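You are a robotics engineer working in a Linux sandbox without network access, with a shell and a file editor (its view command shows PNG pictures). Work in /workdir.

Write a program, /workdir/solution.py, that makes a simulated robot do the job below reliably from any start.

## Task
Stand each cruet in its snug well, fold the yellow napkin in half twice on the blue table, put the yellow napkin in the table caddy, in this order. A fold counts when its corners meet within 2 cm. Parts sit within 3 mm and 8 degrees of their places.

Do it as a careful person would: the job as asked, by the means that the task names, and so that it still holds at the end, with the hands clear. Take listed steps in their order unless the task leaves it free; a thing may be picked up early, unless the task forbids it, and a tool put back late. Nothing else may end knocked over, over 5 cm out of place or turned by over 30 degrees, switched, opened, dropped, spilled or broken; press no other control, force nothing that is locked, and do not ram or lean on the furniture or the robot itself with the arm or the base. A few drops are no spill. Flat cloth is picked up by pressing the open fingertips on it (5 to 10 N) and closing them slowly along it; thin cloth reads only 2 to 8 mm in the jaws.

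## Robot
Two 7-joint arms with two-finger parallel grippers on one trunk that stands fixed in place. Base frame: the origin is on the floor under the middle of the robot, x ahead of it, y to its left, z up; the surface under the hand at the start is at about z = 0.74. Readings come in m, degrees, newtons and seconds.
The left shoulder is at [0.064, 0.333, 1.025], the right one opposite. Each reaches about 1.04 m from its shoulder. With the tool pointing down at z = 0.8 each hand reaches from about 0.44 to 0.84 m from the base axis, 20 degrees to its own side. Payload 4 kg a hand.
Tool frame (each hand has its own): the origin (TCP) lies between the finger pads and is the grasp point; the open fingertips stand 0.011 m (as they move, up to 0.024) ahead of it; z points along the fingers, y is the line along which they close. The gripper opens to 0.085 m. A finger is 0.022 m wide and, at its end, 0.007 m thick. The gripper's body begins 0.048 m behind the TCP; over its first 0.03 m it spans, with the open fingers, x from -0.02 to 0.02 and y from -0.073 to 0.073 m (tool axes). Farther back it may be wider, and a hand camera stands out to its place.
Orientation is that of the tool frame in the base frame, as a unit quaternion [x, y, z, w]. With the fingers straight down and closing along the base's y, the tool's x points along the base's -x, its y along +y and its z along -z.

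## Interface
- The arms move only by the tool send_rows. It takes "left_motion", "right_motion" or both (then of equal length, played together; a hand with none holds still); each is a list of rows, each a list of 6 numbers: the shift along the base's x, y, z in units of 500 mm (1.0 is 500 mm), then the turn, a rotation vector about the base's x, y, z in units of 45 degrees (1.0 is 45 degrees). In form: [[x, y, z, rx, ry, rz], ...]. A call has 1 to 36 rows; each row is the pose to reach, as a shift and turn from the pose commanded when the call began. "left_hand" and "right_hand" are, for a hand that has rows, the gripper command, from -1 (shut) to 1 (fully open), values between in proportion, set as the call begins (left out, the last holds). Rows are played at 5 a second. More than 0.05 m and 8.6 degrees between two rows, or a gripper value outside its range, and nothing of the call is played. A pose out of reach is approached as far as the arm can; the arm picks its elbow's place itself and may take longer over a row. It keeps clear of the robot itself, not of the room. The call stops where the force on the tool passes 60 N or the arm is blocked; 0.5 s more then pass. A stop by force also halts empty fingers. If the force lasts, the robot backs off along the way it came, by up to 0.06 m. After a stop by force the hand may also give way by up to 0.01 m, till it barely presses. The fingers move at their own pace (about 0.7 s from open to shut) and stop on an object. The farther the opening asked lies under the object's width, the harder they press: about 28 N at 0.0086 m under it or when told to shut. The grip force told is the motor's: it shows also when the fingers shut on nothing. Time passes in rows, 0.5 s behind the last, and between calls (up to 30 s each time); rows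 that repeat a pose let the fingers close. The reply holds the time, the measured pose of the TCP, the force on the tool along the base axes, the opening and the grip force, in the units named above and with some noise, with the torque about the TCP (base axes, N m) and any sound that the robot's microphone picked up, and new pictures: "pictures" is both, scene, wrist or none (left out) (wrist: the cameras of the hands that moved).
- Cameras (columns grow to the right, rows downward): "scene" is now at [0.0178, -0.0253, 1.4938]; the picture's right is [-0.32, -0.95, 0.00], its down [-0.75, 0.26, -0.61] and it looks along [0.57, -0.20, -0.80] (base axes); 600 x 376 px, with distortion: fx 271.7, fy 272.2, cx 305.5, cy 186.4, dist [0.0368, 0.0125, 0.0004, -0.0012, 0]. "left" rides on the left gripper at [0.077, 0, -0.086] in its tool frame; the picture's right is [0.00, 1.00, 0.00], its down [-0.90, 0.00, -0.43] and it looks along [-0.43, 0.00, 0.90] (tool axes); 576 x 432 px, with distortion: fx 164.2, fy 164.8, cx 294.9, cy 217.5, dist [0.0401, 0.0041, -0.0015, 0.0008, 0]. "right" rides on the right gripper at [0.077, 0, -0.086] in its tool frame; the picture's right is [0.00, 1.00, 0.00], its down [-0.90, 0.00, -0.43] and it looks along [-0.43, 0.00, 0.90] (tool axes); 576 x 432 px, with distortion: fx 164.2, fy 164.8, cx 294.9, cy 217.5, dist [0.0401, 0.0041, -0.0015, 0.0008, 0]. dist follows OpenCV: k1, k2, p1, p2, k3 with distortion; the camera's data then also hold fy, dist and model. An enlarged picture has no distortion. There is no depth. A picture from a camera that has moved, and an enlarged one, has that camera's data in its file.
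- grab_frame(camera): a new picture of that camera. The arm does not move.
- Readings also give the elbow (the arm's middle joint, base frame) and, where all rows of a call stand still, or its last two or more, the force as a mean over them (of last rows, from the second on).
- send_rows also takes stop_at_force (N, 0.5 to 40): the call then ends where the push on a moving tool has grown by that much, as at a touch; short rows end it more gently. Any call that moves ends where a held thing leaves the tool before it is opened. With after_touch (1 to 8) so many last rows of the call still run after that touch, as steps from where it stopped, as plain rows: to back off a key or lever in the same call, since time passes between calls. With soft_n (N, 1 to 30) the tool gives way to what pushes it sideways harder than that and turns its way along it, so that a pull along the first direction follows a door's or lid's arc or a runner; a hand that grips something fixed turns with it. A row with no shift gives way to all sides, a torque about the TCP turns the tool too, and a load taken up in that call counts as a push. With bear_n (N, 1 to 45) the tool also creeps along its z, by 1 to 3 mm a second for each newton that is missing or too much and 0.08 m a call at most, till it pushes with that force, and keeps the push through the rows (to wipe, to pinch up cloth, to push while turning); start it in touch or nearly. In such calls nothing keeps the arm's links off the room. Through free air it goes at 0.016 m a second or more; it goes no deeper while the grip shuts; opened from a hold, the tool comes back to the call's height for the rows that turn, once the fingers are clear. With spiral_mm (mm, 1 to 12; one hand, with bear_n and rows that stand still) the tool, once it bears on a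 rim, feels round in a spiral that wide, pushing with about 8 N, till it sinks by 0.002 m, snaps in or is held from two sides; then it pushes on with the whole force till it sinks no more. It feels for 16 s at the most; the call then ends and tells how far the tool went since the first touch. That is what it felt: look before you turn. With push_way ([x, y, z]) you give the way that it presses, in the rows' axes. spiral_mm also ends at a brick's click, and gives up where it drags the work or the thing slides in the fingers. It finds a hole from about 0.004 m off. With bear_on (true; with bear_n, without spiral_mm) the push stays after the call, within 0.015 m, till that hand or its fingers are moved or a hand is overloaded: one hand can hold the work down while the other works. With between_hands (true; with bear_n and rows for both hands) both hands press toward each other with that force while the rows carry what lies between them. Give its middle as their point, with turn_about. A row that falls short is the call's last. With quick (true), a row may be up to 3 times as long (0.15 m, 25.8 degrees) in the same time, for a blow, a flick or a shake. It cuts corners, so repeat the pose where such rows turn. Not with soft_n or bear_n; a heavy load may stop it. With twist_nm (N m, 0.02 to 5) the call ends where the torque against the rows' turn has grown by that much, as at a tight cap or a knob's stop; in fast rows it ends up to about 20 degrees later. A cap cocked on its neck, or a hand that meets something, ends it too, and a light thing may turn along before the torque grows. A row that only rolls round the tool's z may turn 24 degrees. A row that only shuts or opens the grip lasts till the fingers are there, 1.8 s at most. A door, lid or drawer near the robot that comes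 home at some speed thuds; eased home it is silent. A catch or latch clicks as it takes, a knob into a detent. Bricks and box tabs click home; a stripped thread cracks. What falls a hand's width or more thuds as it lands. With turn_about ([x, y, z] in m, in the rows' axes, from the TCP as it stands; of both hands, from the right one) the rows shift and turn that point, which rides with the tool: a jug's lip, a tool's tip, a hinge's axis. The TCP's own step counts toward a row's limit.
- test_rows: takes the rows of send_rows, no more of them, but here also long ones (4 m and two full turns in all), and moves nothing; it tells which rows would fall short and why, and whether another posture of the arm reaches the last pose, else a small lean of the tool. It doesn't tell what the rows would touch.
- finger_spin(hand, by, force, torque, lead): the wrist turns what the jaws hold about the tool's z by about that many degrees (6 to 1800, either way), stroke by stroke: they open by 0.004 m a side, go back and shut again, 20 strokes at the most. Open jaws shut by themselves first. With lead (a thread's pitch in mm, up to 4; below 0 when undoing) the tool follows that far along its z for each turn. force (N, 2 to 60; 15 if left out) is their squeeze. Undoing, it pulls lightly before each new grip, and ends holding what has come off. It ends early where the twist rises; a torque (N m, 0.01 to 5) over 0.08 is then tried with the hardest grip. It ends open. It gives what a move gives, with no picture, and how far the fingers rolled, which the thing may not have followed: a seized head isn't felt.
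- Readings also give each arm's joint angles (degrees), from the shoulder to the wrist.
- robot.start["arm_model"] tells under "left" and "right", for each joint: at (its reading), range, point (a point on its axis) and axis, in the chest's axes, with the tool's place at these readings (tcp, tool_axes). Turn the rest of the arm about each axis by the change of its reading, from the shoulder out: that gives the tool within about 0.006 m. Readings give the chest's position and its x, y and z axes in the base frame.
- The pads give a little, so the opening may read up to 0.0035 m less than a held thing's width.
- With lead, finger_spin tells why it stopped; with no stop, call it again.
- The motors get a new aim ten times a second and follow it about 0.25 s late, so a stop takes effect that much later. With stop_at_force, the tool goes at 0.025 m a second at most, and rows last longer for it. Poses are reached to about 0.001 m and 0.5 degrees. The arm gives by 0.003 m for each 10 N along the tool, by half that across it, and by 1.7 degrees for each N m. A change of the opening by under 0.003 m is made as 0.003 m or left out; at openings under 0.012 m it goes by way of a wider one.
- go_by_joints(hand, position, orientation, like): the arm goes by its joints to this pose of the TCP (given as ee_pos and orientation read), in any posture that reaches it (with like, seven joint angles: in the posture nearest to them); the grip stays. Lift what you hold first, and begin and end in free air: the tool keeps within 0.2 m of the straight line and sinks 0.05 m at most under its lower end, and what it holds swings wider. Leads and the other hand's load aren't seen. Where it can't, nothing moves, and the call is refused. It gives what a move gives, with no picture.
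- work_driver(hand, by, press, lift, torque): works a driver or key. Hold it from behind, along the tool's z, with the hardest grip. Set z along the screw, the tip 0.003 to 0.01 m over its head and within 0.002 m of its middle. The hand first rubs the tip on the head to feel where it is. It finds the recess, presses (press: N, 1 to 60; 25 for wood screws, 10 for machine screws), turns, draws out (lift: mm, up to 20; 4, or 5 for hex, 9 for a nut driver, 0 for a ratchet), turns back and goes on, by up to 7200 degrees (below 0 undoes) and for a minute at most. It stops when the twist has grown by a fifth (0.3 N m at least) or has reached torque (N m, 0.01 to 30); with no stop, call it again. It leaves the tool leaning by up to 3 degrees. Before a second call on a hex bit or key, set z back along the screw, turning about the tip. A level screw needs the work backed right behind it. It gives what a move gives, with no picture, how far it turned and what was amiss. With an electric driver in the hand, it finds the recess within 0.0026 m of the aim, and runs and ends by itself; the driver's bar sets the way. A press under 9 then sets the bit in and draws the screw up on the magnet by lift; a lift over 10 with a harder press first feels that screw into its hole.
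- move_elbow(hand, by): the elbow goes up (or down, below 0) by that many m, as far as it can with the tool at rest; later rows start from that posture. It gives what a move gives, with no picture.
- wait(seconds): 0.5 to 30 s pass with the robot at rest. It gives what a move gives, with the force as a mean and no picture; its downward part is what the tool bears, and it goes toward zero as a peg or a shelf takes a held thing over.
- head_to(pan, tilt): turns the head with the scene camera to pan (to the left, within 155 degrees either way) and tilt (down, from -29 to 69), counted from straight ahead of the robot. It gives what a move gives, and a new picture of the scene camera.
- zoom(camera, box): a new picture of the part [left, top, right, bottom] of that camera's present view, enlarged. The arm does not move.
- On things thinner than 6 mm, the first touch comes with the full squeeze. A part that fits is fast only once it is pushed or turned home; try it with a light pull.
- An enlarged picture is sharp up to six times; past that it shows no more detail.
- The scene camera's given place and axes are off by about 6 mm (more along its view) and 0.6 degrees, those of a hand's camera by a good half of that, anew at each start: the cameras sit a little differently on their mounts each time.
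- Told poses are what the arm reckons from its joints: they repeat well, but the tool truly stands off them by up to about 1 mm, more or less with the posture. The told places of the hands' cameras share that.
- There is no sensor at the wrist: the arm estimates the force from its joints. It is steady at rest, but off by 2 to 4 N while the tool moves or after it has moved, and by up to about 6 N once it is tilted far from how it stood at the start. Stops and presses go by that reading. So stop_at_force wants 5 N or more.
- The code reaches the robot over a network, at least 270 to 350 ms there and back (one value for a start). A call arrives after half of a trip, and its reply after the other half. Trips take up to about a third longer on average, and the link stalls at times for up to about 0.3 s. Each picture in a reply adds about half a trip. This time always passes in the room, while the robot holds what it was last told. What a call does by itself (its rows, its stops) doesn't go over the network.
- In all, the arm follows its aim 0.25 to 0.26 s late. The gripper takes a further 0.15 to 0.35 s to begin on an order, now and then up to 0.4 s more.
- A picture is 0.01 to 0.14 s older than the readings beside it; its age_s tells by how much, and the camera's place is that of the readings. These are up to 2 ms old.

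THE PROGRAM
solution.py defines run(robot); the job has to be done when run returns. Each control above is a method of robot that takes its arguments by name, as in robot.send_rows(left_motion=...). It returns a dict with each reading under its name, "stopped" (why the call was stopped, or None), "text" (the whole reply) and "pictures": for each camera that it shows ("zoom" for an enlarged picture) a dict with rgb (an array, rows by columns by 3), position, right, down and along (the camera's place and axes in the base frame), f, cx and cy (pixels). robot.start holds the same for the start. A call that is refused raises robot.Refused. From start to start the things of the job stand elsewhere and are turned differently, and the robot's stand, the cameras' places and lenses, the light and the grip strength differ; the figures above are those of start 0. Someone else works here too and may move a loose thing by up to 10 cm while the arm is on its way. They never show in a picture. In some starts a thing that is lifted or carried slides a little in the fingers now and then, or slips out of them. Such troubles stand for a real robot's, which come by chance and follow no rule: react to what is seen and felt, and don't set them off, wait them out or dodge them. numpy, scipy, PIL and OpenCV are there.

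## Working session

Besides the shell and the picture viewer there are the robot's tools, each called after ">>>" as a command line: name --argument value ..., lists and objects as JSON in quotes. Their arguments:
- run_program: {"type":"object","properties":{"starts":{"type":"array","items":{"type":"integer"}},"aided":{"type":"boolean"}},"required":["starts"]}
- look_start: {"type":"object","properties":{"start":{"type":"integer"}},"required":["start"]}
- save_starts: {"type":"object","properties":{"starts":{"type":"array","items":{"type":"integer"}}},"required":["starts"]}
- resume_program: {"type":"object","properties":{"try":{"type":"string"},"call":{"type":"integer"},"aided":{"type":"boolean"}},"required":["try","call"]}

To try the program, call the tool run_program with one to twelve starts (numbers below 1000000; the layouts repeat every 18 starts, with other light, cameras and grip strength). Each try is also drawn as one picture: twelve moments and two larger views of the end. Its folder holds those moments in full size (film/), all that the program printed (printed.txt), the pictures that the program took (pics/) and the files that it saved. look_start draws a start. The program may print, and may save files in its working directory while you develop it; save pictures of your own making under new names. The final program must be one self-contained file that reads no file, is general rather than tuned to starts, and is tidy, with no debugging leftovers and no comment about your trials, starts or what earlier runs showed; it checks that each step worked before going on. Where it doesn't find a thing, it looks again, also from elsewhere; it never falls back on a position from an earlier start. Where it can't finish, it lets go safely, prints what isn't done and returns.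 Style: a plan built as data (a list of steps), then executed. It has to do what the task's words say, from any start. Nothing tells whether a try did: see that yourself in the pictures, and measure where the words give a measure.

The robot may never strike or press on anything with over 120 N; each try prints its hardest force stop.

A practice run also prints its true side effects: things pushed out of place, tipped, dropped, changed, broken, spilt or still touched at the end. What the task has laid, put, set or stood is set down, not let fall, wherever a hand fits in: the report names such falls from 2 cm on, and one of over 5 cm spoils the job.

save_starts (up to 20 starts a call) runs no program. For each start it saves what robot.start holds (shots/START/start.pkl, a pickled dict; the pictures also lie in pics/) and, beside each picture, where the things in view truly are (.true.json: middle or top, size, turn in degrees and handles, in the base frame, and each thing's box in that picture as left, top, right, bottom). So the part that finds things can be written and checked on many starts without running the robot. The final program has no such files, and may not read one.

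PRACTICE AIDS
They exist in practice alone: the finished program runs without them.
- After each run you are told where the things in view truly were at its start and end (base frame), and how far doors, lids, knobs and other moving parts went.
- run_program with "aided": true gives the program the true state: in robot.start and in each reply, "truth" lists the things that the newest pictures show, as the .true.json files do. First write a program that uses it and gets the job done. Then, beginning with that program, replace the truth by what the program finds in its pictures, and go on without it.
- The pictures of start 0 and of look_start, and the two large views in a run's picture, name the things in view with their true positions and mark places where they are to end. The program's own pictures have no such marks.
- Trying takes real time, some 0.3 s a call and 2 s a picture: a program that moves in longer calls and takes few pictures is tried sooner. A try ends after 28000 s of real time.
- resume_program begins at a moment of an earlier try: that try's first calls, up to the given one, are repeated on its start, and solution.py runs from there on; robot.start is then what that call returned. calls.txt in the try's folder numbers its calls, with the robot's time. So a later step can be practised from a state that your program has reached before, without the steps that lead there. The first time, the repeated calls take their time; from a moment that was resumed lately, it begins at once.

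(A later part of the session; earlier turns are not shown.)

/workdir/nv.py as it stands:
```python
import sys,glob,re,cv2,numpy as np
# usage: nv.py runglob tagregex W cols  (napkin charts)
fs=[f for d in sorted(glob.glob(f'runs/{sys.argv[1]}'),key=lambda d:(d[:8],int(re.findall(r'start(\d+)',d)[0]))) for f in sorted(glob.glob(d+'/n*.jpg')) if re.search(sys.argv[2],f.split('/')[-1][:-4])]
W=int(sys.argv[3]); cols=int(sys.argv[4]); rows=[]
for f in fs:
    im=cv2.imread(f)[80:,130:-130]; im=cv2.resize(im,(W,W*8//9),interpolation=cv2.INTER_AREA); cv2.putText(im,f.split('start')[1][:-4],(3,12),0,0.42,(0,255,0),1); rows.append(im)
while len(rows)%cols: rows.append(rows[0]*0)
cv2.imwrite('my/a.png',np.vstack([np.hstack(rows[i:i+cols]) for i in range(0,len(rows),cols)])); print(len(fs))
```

>>> run_program --starts '[252,217,218,219,222,223,224,226,227,230,231,233]' --aided true

```text
start 252: the program ran to its end; ended at 442 s after 155 calls; force stops 0; side effects: none; picture: runs/032_start252/film.png
truly, at the start (base frame, m): table caddy middle [0.61, 0.027, 0.753], turned -91.0 degrees; oil cruet middle [0.687, -0.572, 0.798], turned 10.0 degrees; vinegar cruet middle [0.732, -0.641, 0.793], turned -144.0 degrees; mustard cruet middle [0.613, -0.571, 0.776], turned 31.0 degrees; salt cruet middle [0.618, -0.639, 0.782], turned -41.0 degrees; pepper cruet middle [0.552, -0.595, 0.779], turned -15.0 degrees; herb cruet middle [0.484, -0.691, 0.77], turned -21.0 degrees; yellow napkin middle [0.66, -0.337, 0.749], its own corners [[0.79, -0.19, 0.741], [0.648, -0.19, 0.741], [0.512, -0.48, 0.741], [0.683, -0.477, 0.741]], 48% lying open; blue table top [0.813, -0.26, 0.74], turned -90.0 degrees; table caddy top [0.577, 0.028, 0.747], turned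 -91.0 degrees
truly, at the end (base frame, m): table caddy middle [0.61, 0.027, 0.753], turned -91.0 degrees; oil cruet middle [0.687, -0.572, 0.798], turned 10.0 degrees; vinegar cruet middle [0.732, -0.641, 0.793], turned -144.0 degrees; mustard cruet middle [0.613, -0.571, 0.776], turned 31.0 degrees; salt cruet middle [0.618, -0.639, 0.782], turned -41.0 degrees; pepper cruet middle [0.552, -0.595, 0.779], turned -15.0 degrees; yellow napkin middle [0.571, 0.027, 0.75], its own corners [[0.491, 0.111, 0.748], [0.504, 0.111, 0.748], [0.494, 0.113, 0.751], [0.497, 0.108, 0.75]], 27% lying open; blue table top [0.813, -0.26, 0.74], turned -90.0 degrees; table caddy top [0.577, 0.028, 0.747], turned -91.0 degrees
fold [356, 171] c1-c0 [5, -3, 1] c2-c3 [-4, -3, 1]
fold [182, 177] c1-c0 [12, 0, 0] c2-c3 [-5, 8, 1] c3-c0 [3, -4, 1] spread 15
fold [177, 171] c1-c0 [13, 0, 0] c2-c3 [-3, 5, 1] c3-c0 [6, -3, 2] spread 13
Done: the cruets stand in their wells and the folded napkin lies in the caddy.

start 217: the program ran to its end; ended at 479 s after 167 calls; force stops 0; side effects: none; picture: runs/032_start217/film.png
truly, at the start (base frame, m): table caddy middle [0.687, 0.048, 0.753], turned 0.0 degrees; oil cruet middle [0.695, -0.572, 0.798], turned -94.0 degrees; vinegar cruet middle [0.69, -0.652, 0.793], turned -94.0 degrees; mustard cruet middle [0.616, -0.566, 0.776], turned -94.0 degrees; salt cruet middle [0.643, -0.623, 0.782], turned -2.0 degrees; pepper cruet middle [0.538, -0.601, 0.779], turned -118.0 degrees; herb cruet middle [0.567, -0.671, 0.776], turned 74.0 degrees; yellow napkin middle [0.655, -0.335, 0.749], its own corners [[0.786, -0.19, 0.741], [0.643, -0.19, 0.741], [0.507, -0.478, 0.741], [0.679, -0.474, 0.741]], 47%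 lying open; blue table top [0.813, -0.26, 0.74], turned -90.0 degrees; table caddy top [0.687, 0.015, 0.747], turned 0.0 degrees; cork tray middle [0.613, -0.606, 0.747], turned -94.0 degrees
truly, at the end (base frame, m): table caddy middle [0.687, 0.048, 0.753], turned 0.0 degrees; oil cruet middle [0.695, -0.572, 0.798], turned -94.0 degrees; vinegar cruet middle [0.69, -0.652, 0.793], turned -94.0 degrees; mustard cruet middle [0.616, -0.566, 0.776], turned -94.0 degrees; salt cruet middle [0.643, -0.623, 0.782], turned -2.0 degrees; pepper cruet middle [0.538, -0.601, 0.779], turned -118.0 degrees; yellow napkin middle [0.684, 0.014, 0.751], its own corners [[0.604, 0.098, 0.748], [0.612, 0.093, 0.748], [0.608, 0.098, 0.76], [0.609, 0.095, 0.749]], 27% lying open; blue table top [0.813, -0.26, 0.74], turned -90.0 degrees; table caddy top [0.687, 0.015, 0.747], turned 0.0 degrees
fold [354, 172] c1-c0 [7, -3, 1] c2-c3 [-6, -5, 4]
fold [180, 180] c1-c0 [8, -6, 0] c2-c3 [-4, 5, 11] c3-c0 [2, -5, 1] spread 17
fold [178, 174] c1-c0 [8, -5, 0] c2-c3 [-1, 3, 11] c3-c0 [5, -3, 1] spread 14
Done: the cruets stand in their wells and the folded napkin lies in the caddy.

start 218: the program ran to its end; ended at 440 s after 155 calls; force stops 0; side effects: none; picture: runs/032_start218/film.png
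truly, at the start (base frame, m): table caddy middle [0.612, -0.044, 0.753], turned -88.0 degrees; oil cruet middle [0.665, -0.692, 0.798], turned -123.0 degrees; vinegar cruet middle [0.677, -0.759, 0.793], turned -2.0 degrees; mustard cruet middle [0.578, -0.67, 0.776], turned -90.0 degrees; salt cruet middle [0.429, -0.674, 0.776], turned -113.0 degrees; pepper cruet middle [0.487, -0.761, 0.779], turned -2.0 degrees; herb cruet middle [0.598, -0.734, 0.776], turned -51.0 degrees; yellow napkin middle [0.559, -0.447, 0.749], its own corners [[0.651, -0.273, 0.741], [0.508, -0.31, 0.741], [0.45, -0.62, 0.741], [0.617, -0.576, 0.741]], 47% lying open; blue table top [0.763, -0.36, 0.74], turned -90.0 degrees; table caddy top [0.579, -0.045, 0.747], turned -88.0 degrees; cork tray middle [0.578, -0.71, 0.747], turned -90.0 degrees
truly, at the end (base frame, m): table caddy middle [0.612, -0.044, 0.753], turned -88.0 degrees; oil cruet middle [0.665, -0.692, 0.798], turned -123.0 degrees; vinegar cruet middle [0.677, -0.759, 0.793], turned -2.0 degrees; mustard cruet middle [0.578, -0.67, 0.776], turned -90.0 degrees; salt cruet middle [0.429, -0.674, 0.776], turned -113.0 degrees; herb cruet middle [0.598, -0.734, 0.776], turned -51.0 degrees; yellow napkin middle [0.566, -0.048, 0.752], its own corners [[0.477, 0.027, 0.748], [0.49, 0.03, 0.748], [0.484, 0.031, 0.751], [0.485, 0.022, 0.749]], 26% lying open; blue table top [0.763, -0.36, 0.74], turned -90.0 degrees; table caddy top [0.579, -0.045, 0.747], turned -88.0 degrees
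fold [353, 169] c1-c0 [-2, -3, 0] c2-c3 [-10, -4, 0]
fold [181, 180] c1-c0 [12, 1, 0] c2-c3 [-4, 12, 1] c3-c0 [3, -6, 1] spread 14
fold [178, 176] c1-c0 [13, 3, 0] c2-c3 [-1, 9, 2] c3-c0 [8, -5, 1] spread 13
Done: the cruets stand in their wells and the folded napkin lies in the caddy.

start 219: the program ran to its end; ended at 438 s after 155 calls; force stops 0; side effects: none; picture: runs/032_start219/film.png
truly, at the start (base frame, m): table caddy middle [0.658, -0.036, 0.753], turned 12.0 degrees; oil cruet middle [0.679, -0.676, 0.798], turned -97.0 degrees; vinegar cruet middle [0.659, -0.766, 0.793], turned -76.0 degrees; mustard cruet middle [0.6, -0.666, 0.776], turned -97.0 degrees; salt cruet middle [0.505, -0.65, 0.782], turned -77.0 degrees; pepper cruet middle [0.628, -0.609, 0.773], turned 49.0 degrees; herb cruet middle [0.511, -0.736, 0.776], turned -97.0 degrees; yellow napkin middle [0.602, -0.414, 0.749], its own corners [[0.707, -0.247, 0.741], [0.564, -0.273, 0.741], [0.477, -0.578, 0.741], [0.649, -0.547, 0.741]], 47% lying open; blue table top [0.763, -0.36, 0.74], turned -90.0 degrees; table caddy top [0.665, -0.068, 0.747], turned 12.0 degrees; cork tray middle [0.595, -0.706, 0.747], turned -97.0 degrees
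truly, at the end (base frame, m): table caddy middle [0.658, -0.036, 0.753], turned 12.0 degrees; oil cruet middle [0.679, -0.676, 0.798], turned -97.0 degrees; vinegar cruet middle [0.659, -0.766, 0.793], turned -76.0 degrees; mustard cruet middle [0.6, -0.666, 0.776], turned -97.0 degrees; salt cruet middle [0.505, -0.65, 0.782], turned -77.0 degrees; pepper cruet middle [0.628, -0.609, 0.773], turned 49.0 degrees; herb cruet middle [0.511, -0.736, 0.776], turned -97.0 degrees; yellow napkin middle [0.654, -0.068, 0.751], its own corners [[0.555, -0.016, 0.752], [0.566, -0.025, 0.751], [0.561, -0.008, 0.767], [0.564, -0.019, 0.755]], 27% lying open; blue table top [0.763, -0.36, 0.74], turned -90.0 degrees; table caddy top [0.665, -0.068, 0.747], turned 12.0 degrees
truly, parts that move: radio tuning knob turns from 0 (shut) to 270 (open) degrees: 0 at the start, 0 to 0 on the way, 0 at the end
fold [355, 171] c1-c0 [7, -2, 1] c2-c3 [-5, -2, 6]
fold [181, 181] c1-c0 [5, -8, -1] c2-c3 [-6, 13, 12] c3-c0 [9, -8, 1] spread 19
fold [178, 176] c1-c0 [11, -9, -1] c2-c3 [-3, 11, 12] c3-c0 [9, -3, 3] spread 24
Done: the cruets stand in their wells and the folded napkin lies in the caddy.

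start 222: the program ran to its end; ended at 435 s after 155 calls; force stops 0; side effects: none; picture: runs/032_start222/film.png
truly, at the start (base frame, m): table caddy middle [0.659, 0.04, 0.753], turned -177.0 degrees; oil cruet middle [0.708, -0.57, 0.798], turned -90.0 degrees; vinegar cruet middle [0.681, -0.665, 0.793], turned 90.0 degrees; mustard cruet middle [0.521, -0.594, 0.776], turned 151.0 degrees; salt cruet middle [0.64, -0.588, 0.782], turned 1.0 degrees; pepper cruet middle [0.576, -0.597, 0.779], turned -14.0 degrees; herb cruet middle [0.614, -0.671, 0.776], turned -133.0 degrees; yellow napkin middle [0.652, -0.314, 0.749], its own corners [[0.757, -0.147, 0.741], [0.614, -0.173, 0.741], [0.527, -0.478, 0.741], [0.699, -0.447, 0.741]], 47% lying open; blue table top [0.813, -0.26, 0.74], turned -90.0 degrees; table caddy top [0.657, 0.074, 0.747], turned -177.0 degrees
truly, at the end (base frame, m): table caddy middle [0.659, 0.04, 0.753], turned -177.0 degrees; oil cruet middle [0.708, -0.57, 0.798], turned -90.0 degrees; vinegar cruet middle [0.681, -0.665, 0.793], turned 90.0 degrees; mustard cruet middle [0.521, -0.594, 0.776], turned 151.0 degrees; salt cruet middle [0.64, -0.588, 0.782], turned 1.0 degrees; pepper cruet middle [0.576, -0.597, 0.779], turned -14.0 degrees; herb cruet middle [0.614, -0.671, 0.776], turned -133.0 degrees; yellow napkin middle [0.648, 0.071, 0.75], its own corners [[0.56, 0.147, 0.748], [0.571, 0.148, 0.748], [0.566, 0.149, 0.751], [0.567, 0.145, 0.75]], 26% lying open; blue table top [0.813, -0.26, 0.74], turned -90.0 degrees; table caddy top [0.657, 0.074, 0.747], turned -177.0 degrees
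fold [350, 168] c1-c0 [3, -4, 1] c2-c3 [-4, -6, 1]
fold [178, 175] c1-c0 [10, -3, 0] c2-c3 [-3, 7, 2] c3-c0 [1, -5, 2] spread 14
fold [209, 184] c1-c0 [11, 1, 0] c2-c3 [-1, 4, 1] c3-c0 [7, -2, 2] spread 11
Done: the cruets stand in their wells and the folded napkin lies in the caddy.

start 223: the program ran to its end; ended at 422 s after 157 calls; force stops 0; side effects: none; picture: runs/032_start223/film.png
truly, at the start (base frame, m): table caddy middle [0.701, 0.062, 0.753], turned 9.0 degrees; oil cruet middle [0.535, -0.587, 0.798], turned -52.0 degrees; vinegar cruet middle [0.732, -0.665, 0.793], turned -170.0 degrees; mustard cruet middle [0.628, -0.57, 0.776], turned -90.0 degrees; salt cruet middle [0.659, -0.635, 0.782], turned -91.0 degrees; pepper cruet middle [0.611, -0.626, 0.779], turned -79.0 degrees; herb cruet middle [0.493, -0.708, 0.77], turned -156.0 degrees; yellow napkin middle [0.61, -0.348, 0.749], its own corners [[0.731, -0.193, 0.741], [0.584, -0.205, 0.741], [0.474, -0.503, 0.741], [0.645, -0.484, 0.741]], 47% lying open; blue table top [0.813, -0.26, 0.74], turned -90.0 degrees; table caddy top [0.706, 0.029, 0.747], turned 9.0 degrees; cork tray middle [0.628, -0.61, 0.747], turned -90.0 degrees
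truly, at the end (base frame, m): table caddy middle [0.701, 0.062, 0.753], turned 9.0 degrees; oil cruet middle [0.535, -0.587, 0.798], turned -52.0 degrees; vinegar cruet middle [0.732, -0.665, 0.793], turned -170.0 degrees; mustard cruet middle [0.628, -0.57, 0.776], turned -90.0 degrees; salt cruet middle [0.659, -0.635, 0.782], turned -91.0 degrees; pepper cruet middle [0.611, -0.626, 0.779], turned -79.0 degrees; yellow napkin middle [0.69, 0.019, 0.75], its own corners [[0.599, 0.088, 0.748], [0.61, 0.092, 0.748], [0.603, 0.093, 0.751], [0.606, 0.089, 0.75]], 27% lying open; blue table top [0.813, -0.26, 0.74], turned -90.0 degrees; table caddy top [0.706, 0.029, 0.747], turned 9.0 degrees
fold [355, 171] c1-c0 [0, -4, 1] c2-c3 [-5, -6, 2]
fold [182, 180] c1-c0 [12, 1, 0] c2-c3 [-6, 8, 1] c3-c0 [4, -2, 2] spread 15
fold [179, 176] c1-c0 [11, 4, 0] c2-c3 [-3, 4, 1] c3-c0 [7, 1, 2] spread 12
Done: the cruets stand in their wells and the folded napkin lies in the caddy.

start 224: the program ran to its end; ended at 1468 s after 461 calls; force stops 0; side effects: none; picture: runs/032_start224/film.png
truly, at the start (base frame, m): table caddy middle [0.663, 0.056, 0.753], turned -89.0 degrees; oil cruet middle [0.712, -0.573, 0.798], turned -18.0 degrees; vinegar cruet middle [0.655, -0.641, 0.793], turned -103.0 degrees; mustard cruet middle [0.616, -0.579, 0.776], turned 133.0 degrees; salt cruet middle [0.51, -0.562, 0.782], turned -61.0 degrees; pepper cruet middle [0.521, -0.606, 0.779], turned -160.0 degrees; herb cruet middle [0.562, -0.647, 0.776], turned -74.0 degrees; yellow napkin middle [0.64, -0.369, 0.753], its own corners [[0.714, -0.186, 0.741], [0.578, -0.238, 0.741], [0.584, -0.543, 0.747], [0.73, -0.485, 0.755]], 43% lying open; blue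 table top [0.813, -0.26, 0.74], turned -90.0 degrees; table caddy top [0.629, 0.055, 0.747], turned -89.0 degrees; cork tray middle [0.628, -0.587, 0.747], turned -74.0 degrees
truly, at the end (base frame, m): table caddy middle [0.663, 0.056, 0.753], turned -89.0 degrees; oil cruet middle [0.712, -0.573, 0.798], turned -18.0 degrees; vinegar cruet middle [0.655, -0.641, 0.793], turned -103.0 degrees; mustard cruet middle [0.616, -0.579, 0.776], turned 133.0 degrees; salt cruet middle [0.51, -0.562, 0.782], turned -61.0 degrees; pepper cruet middle [0.521, -0.606, 0.779], turned -160.0 degrees; herb cruet middle [0.562, -0.647, 0.776], turned -74.0 degrees; yellow napkin middle [0.589, -0.305, 0.74], its own corners [[0.763, -0.138, 0.741], [0.427, -0.133, 0.74], [0.425, -0.466, 0.73], [0.757, -0.465, 0.741]], 99% lying open; blue table top [0.813, -0.26, 0.74], turned -90.0 degrees; table caddy top [0.629, 0.055, 0.747], turned -89.0 degrees; cork tray middle [0.628, -0.587, 0.747], turned -74.0 degrees
fold the napkin in half: the napkin's near side does not come to lie along the table's edge
fold the napkin in half: the napkin's near side does not come to lie along the table's edge
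fold the napkin in half: the napkin's near side does not come to lie along the table's edge
fold the napkin in half: the napkin's near side does not come to lie along the table's edge
Not done: fold the napkin in half; check the first fold; turn the folded napkin; fold the napkin in half again; check the second fold; put the napkin in the caddy; check the napkin in the caddy

start 226: the program ran to its end; ended at 471 s after 164 calls; force stops 0; side effects: none; picture: runs/032_start226/film.png
truly, at the start (base frame, m): table caddy middle [0.622, -0.005, 0.753], turned -94.0 degrees; oil cruet middle [0.727, -0.587, 0.798], turned 83.0 degrees; vinegar cruet middle [0.711, -0.664, 0.793], turned -89.0 degrees; mustard cruet middle [0.645, -0.617, 0.776], turned 98.0 degrees; salt cruet middle [0.644, -0.681, 0.782], turned -34.0 degrees; pepper cruet middle [0.55, -0.586, 0.779], turned -89.0 degrees; herb cruet middle [0.489, -0.598, 0.77], turned -150.0 degrees; yellow napkin middle [0.616, -0.415, 0.751], its own corners [[0.705, -0.239, 0.742], [0.566, -0.279, 0.741], [0.564, -0.583, 0.75], [0.684, -0.545, 0.748]], 44% lying open; blue table top [0.813, -0.31, 0.74], turned -90.0 degrees; table caddy top [0.588, -0.003, 0.747], turned -94.0 degrees
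truly, at the end (base frame, m): table caddy middle [0.622, -0.005, 0.753], turned -94.0 degrees; oil cruet middle [0.727, -0.587, 0.798], turned 83.0 degrees; vinegar cruet middle [0.711, -0.664, 0.793], turned -89.0 degrees; mustard cruet middle [0.645, -0.617, 0.776], turned 98.0 degrees; salt cruet middle [0.644, -0.681, 0.782], turned -34.0 degrees; pepper cruet middle [0.55, -0.586, 0.779], turned -89.0 degrees; herb cruet middle [0.489, -0.598, 0.77], turned -150.0 degrees; yellow napkin middle [0.577, 0.002, 0.75], its own corners [[0.503, 0.089, 0.749], [0.509, 0.092, 0.748], [0.508, 0.092, 0.751], [0.504, 0.086, 0.75]], 27% lying open; blue table top [0.813, -0.31, 0.74], turned -90.0 degrees; table caddy top [0.588, -0.003, 0.747], turned -94.0 degrees
fold [351, 172] c1-c0 [-1, 4, 1] c2-c3 [-3, -2, 1]
fold [179, 178] c1-c0 [4, 2, 0] c2-c3 [-1, 8, 1] c3-c0 [-3, -5, 2] spread 10
fold [177, 172] c1-c0 [6, 3, -1] c2-c3 [4, 6, 1] c3-c0 [1, -3, 1] spread 8
Done: the cruets stand in their wells and the folded napkin lies in the caddy.

start 227: the program ran to its end; ended at 441 s after 156 calls; force stops 0; side effects: none; picture: runs/032_start227/film.png
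truly, at the start (base frame, m): table caddy middle [0.619, -0.042, 0.753], turned -177.0 degrees; oil cruet middle [0.681, -0.695, 0.798], turned -93.0 degrees; vinegar cruet middle [0.659, -0.792, 0.793], turned -32.0 degrees; mustard cruet middle [0.576, -0.707, 0.776], turned 85.0 degrees; salt cruet middle [0.575, -0.759, 0.782], turned 64.0 degrees; pepper cruet middle [0.499, -0.668, 0.779], turned -146.0 degrees; herb cruet middle [0.482, -0.79, 0.776], turned 4.0 degrees; yellow napkin middle [0.602, -0.414, 0.749], its own corners [[0.707, -0.247, 0.741], [0.565, -0.273, 0.741], [0.477, -0.578, 0.741], [0.65, -0.547, 0.741]], 47% lying open; blue table top [0.763, -0.36, 0.74], turned -90.0 degrees; table caddy top [0.617, -0.008, 0.747], turned -177.0 degrees
truly, at the end (base frame, m): table caddy middle [0.619, -0.042, 0.753], turned -177.0 degrees; oil cruet middle [0.681, -0.695, 0.798], turned -93.0 degrees; vinegar cruet middle [0.659, -0.792, 0.793], turned -32.0 degrees; mustard cruet middle [0.576, -0.707, 0.776], turned 85.0 degrees; salt cruet middle [0.575, -0.759, 0.782], turned 64.0 degrees; pepper cruet middle [0.499, -0.668, 0.779], turned -146.0 degrees; yellow napkin middle [0.607, -0.016, 0.75], its own corners [[0.518, 0.056, 0.749], [0.53, 0.058, 0.748], [0.525, 0.063, 0.751], [0.527, 0.058, 0.75]], 26% lying open; blue table top [0.763, -0.36, 0.74], turned -90.0 degrees; table caddy top [0.617, -0.008, 0.747], turned -177.0 degrees
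truly, parts that move: radio tuning knob turns from 0 (shut) to 270 (open) degrees: 0 at the start, 0 to 0 on the way, 0 at the end
fold [351, 169] c1-c0 [2, -3, 1] c2-c3 [-3, -5, 1]
fold [181, 178] c1-c0 [12, 1, -1] c2-c3 [-5, 7, 1] c3-c0 [5, 1, 0] spread 14
fold [178, 174] c1-c0 [12, 2, -1] c2-c3 [-2, 5, 1] c3-c0 [9, 2, 1] spread 12
Done: the cruets stand in their wells and the folded napkin lies in the caddy.

start 230: the program ran to its end; ended at 423 s after 157 calls; force stops 0; side effects: none; picture: runs/032_start230/film.png
truly, at the start (base frame, m): table caddy middle [0.674, 0.017, 0.753], turned -99.0 degrees; oil cruet middle [0.716, -0.596, 0.798], turned -82.0 degrees; vinegar cruet middle [0.727, -0.675, 0.793], turned -82.0 degrees; mustard cruet middle [0.637, -0.607, 0.776], turned -82.0 degrees; salt cruet middle [0.668, -0.69, 0.782], turned -122.0 degrees; pepper cruet middle [0.529, -0.606, 0.779], turned -109.0 degrees; herb cruet middle [0.608, -0.692, 0.776], turned -157.0 degrees; yellow napkin middle [0.649, -0.391, 0.749], its own corners [[0.748, -0.221, 0.741], [0.6, -0.252, 0.741], [0.534, -0.561, 0.741], [0.7, -0.521, 0.741]], 47% lying open; blue table top [0.813, -0.31, 0.74], turned -90.0 degrees; table caddy top [0.641, 0.022, 0.747], turned -99.0 degrees; cork tray middle [0.642, -0.647, 0.747], turned -82.0 degrees
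truly, at the end (base frame, m): table caddy middle [0.674, 0.017, 0.753], turned -99.0 degrees; oil cruet middle [0.716, -0.596, 0.798], turned -82.0 degrees; vinegar cruet middle [0.727, -0.675, 0.793], turned -82.0 degrees; mustard cruet middle [0.637, -0.607, 0.776], turned -82.0 degrees; salt cruet middle [0.668, -0.69, 0.782], turned -122.0 degrees; pepper cruet middle [0.529, -0.606, 0.779], turned -109.0 degrees; herb cruet middle [0.608, -0.692, 0.776], turned -157.0 degrees; yellow napkin middle [0.636, 0.022, 0.75], its own corners [[0.572, 0.118, 0.748], [0.581, 0.114, 0.748], [0.577, 0.117, 0.751], [0.576, 0.115, 0.749]], 26% lying open; blue table top [0.813, -0.31, 0.74], turned -90.0 degrees; table caddy top [0.641, 0.022, 0.747], turned -99.0 degrees
fold [350, 169] c1-c0 [6, -3, 1] c2-c3 [-3, -4, 1]
fold [178, 174] c1-c0 [9, -3, 0] c2-c3 [-2, 4, 1] c3-c0 [-1, -4, 2] spread 13
fold [177, 170] c1-c0 [9, -4, 0] c2-c3 [1, 2, 2] c3-c0 [4, -3, 1] spread 10
Done: the cruets stand in their wells and the folded napkin lies in the caddy.

start 231: the program ran to its end; ended at 625 s after 232 calls; force stops 0; side effects: none; picture: runs/032_start231/film.png
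truly, at the start (base frame, m): table caddy middle [0.616, 0.079, 0.753], turned 82.0 degrees; oil cruet middle [0.708, -0.57, 0.798], turned -90.0 degrees; vinegar cruet middle [0.723, -0.654, 0.793], turned -103.0 degrees; mustard cruet middle [0.628, -0.57, 0.776], turned -90.0 degrees; salt cruet middle [0.628, -0.65, 0.782], turned -90.0 degrees; pepper cruet middle [0.582, -0.668, 0.779], turned -164.0 degrees; herb cruet middle [0.729, -0.512, 0.77], turned -23.0 degrees; yellow napkin middle [0.652, -0.314, 0.749], its own corners [[0.757, -0.147, 0.741], [0.614, -0.173, 0.741], [0.527, -0.478, 0.741], [0.699, -0.447, 0.741]], 47% lying open; blue table top [0.813, -0.26, 0.74], turned -90.0 degrees; table caddy top [0.649, 0.075, 0.747], turned 82.0 degrees; cork tray middle [0.628, -0.61, 0.747], turned -90.0 degrees
truly, at the end (base frame, m): table caddy middle [0.616, 0.079, 0.753], turned 82.0 degrees; oil cruet middle [0.708, -0.57, 0.798], turned -90.0 degrees; vinegar cruet middle [0.723, -0.654, 0.793], turned -103.0 degrees; mustard cruet middle [0.628, -0.57, 0.776], turned -90.0 degrees; salt cruet middle [0.628, -0.65, 0.782], turned -90.0 degrees; pepper cruet middle [0.582, -0.668, 0.779], turned -164.0 degrees; herb cruet middle [0.729, -0.512, 0.77], turned -23.0 degrees; yellow napkin middle [0.559, -0.204, 0.743], its own corners [[0.481, -0.117, 0.758], [0.511, -0.135, 0.741], [0.499, -0.122, 0.756], [0.495, -0.122, 0.757]], 27% lying open; blue table top [0.813, -0.26, 0.74], turned -90.0 degrees; table caddy top [0.649, 0.075, 0.747], turned 82.0 degrees
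fold [354, 172] c1-c0 [9, -1, 1] c2-c3 [-4, -1, 1]
fold [181, 179] c1-c0 [10, -3, 0] c2-c3 [-2, 6, 1] c3-c0 [4, -2, 1] spread 11
put the napkin in the caddy: the hand has no free way into the caddy
put the napkin in the caddy: the hand has no free way into the caddy
put the napkin in the caddy: the hand has no free way into the caddy
put the napkin in the caddy: the hand has no free way into the caddy
Not done: put the napkin in the caddy; check the napkin in the caddy

start 233: the program ran to its end; ended at 430 s after 155 calls; force stops 0; side effects: none; picture: runs/032_start233/film.png
truly, at the start (base frame, m): table caddy middle [0.618, -0.039, 0.753], turned -88.0 degrees; oil cruet middle [0.644, -0.66, 0.798], turned 138.0 degrees; vinegar cruet middle [0.633, -0.754, 0.793], turned -94.0 degrees; mustard cruet middle [0.559, -0.649, 0.776], turned 108.0 degrees; salt cruet middle [0.561, -0.745, 0.782], turned -131.0 degrees; pepper cruet middle [0.508, -0.721, 0.779], turned -143.0 degrees; herb cruet middle [0.453, -0.772, 0.776], turned -128.0 degrees; yellow napkin middle [0.604, -0.452, 0.749], its own corners [[0.685, -0.273, 0.742], [0.538, -0.323, 0.741], [0.554, -0.621, 0.741], [0.671, -0.573, 0.741]], 46% lying open; blue table top [0.763, -0.36, 0.74], turned -90.0 degrees; table caddy top [0.585, -0.04, 0.747], turned -88.0 degrees; cork tray middle [0.555, -0.709, 0.747], turned -94.0 degrees
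truly, at the end (base frame, m): table caddy middle [0.618, -0.039, 0.753], turned -88.0 degrees; oil cruet middle [0.644, -0.66, 0.798], turned 138.0 degrees; vinegar cruet middle [0.633, -0.754, 0.793], turned -94.0 degrees; mustard cruet middle [0.559, -0.649, 0.776], turned 108.0 degrees; salt cruet middle [0.561, -0.745, 0.782], turned -131.0 degrees; yellow napkin middle [0.585, -0.039, 0.75], its own corners [[0.503, 0.041, 0.748], [0.514, 0.041, 0.748], [0.506, 0.043, 0.752], [0.507, 0.04, 0.749]], 27% lying open; blue table top [0.763, -0.36, 0.74], turned -90.0 degrees; table caddy top [0.585, -0.04, 0.747], turned -88.0 degrees
fold [351, 169] c1-c0 [5, -3, 1] c2-c3 [-3, -6, 1]
fold [179, 178] c1-c0 [10, -2, 0] c2-c3 [-4, 4, 2] c3-c0 [0, -2, 1] spread 15
fold [176, 173] c1-c0 [11, 0, 0] c2-c3 [-1, 3, 3] c3-c0 [4, -1, 1] spread 11
Done: the cruets stand in their wells and the folded napkin lies in the caddy.
```

```bash
cd /workdir && grep "^R spread" runs/032_start224/log.txt | cut -c1-130 | head -12; grep -E "^R (option|caddy)" runs/032_start231/log.txt | head -8; python nv.py 032_start224 'n0[2-9].*spread|n10.*spread' 380 4
```

```text
R spread -1.3 [[137, -239], [143, -567]] true [[273, -185, 1], [137, -238, 1], [143, -543, 7], [289, -484, 15]]
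R spread 1.3 [[70, -118], [2, -440]] true [[314, -162, 1], [68, -122, 1], [28, -435, 1], [292, -461, 1]]
R spread -3.2 [[18, -128], [9, -458]] true [[327, -156, 1], [15, -135, 1], [36, -447, 1], [298, -451, 1]]
R spread -5.1 [[19, -130], [22, -474]] true [[354, -142, 1], [17, -137, 1], [38, -463, 1], [323, -474, 1]]
R spread -6.9 [[-17, -125], [-6, -457]] true [[319, -139, 1], [-18, -132, -3], [-7, -460, -32], [293, -467, 1]]
R spread -1.0 [[27, -125], [4, -461]] true [[361, -138, 1], [25, -131, 1], [1, -464, 1], [332, -471, 1]]
R spread -4.3 [[32, -130], [12, -464]] true [[365, -159, 1], [32, -138, 1], [9, -467, 1], [334, -484, 18]]
R spread -7.2 [[-14, -126], [1, -464]] true [[322, -141, 1], [-15, -133, 0], [-16, -466, -11], [312, -466, 7]]
R spread -4.0 [[29, -129], [26, -464]] true [[365, -141, 1], [29, -135, 1], [23, -466, 1], [354, -471, 1]]
R spread -6.4 [[-14, -126], [-1, -463]] true [[322, -137, 1], [-15, -133, 0], [-17, -464, -8], [315, -465, 1]]
R spread -3.8 [[28, -128], [28, -463]] true [[364, -136, 1], [28, -135, 1], [25, -466, 1], [357, -467, 1]]
R spread -6.7 [[-15, -126], [1, -463]] true [[321, -137, 1], [-16, -133, 0], [-16, -465, -10], [314, -464, 1]]
R option -7 20 -0.011
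R option -7 32 -0.012
R option -7 44 -0.009
R option -8 20 -0.011
R option -8 32 -0.012
R option -8 44 -0.009
R option -7 20 -0.011
R option -7 32 -0.012
10
```

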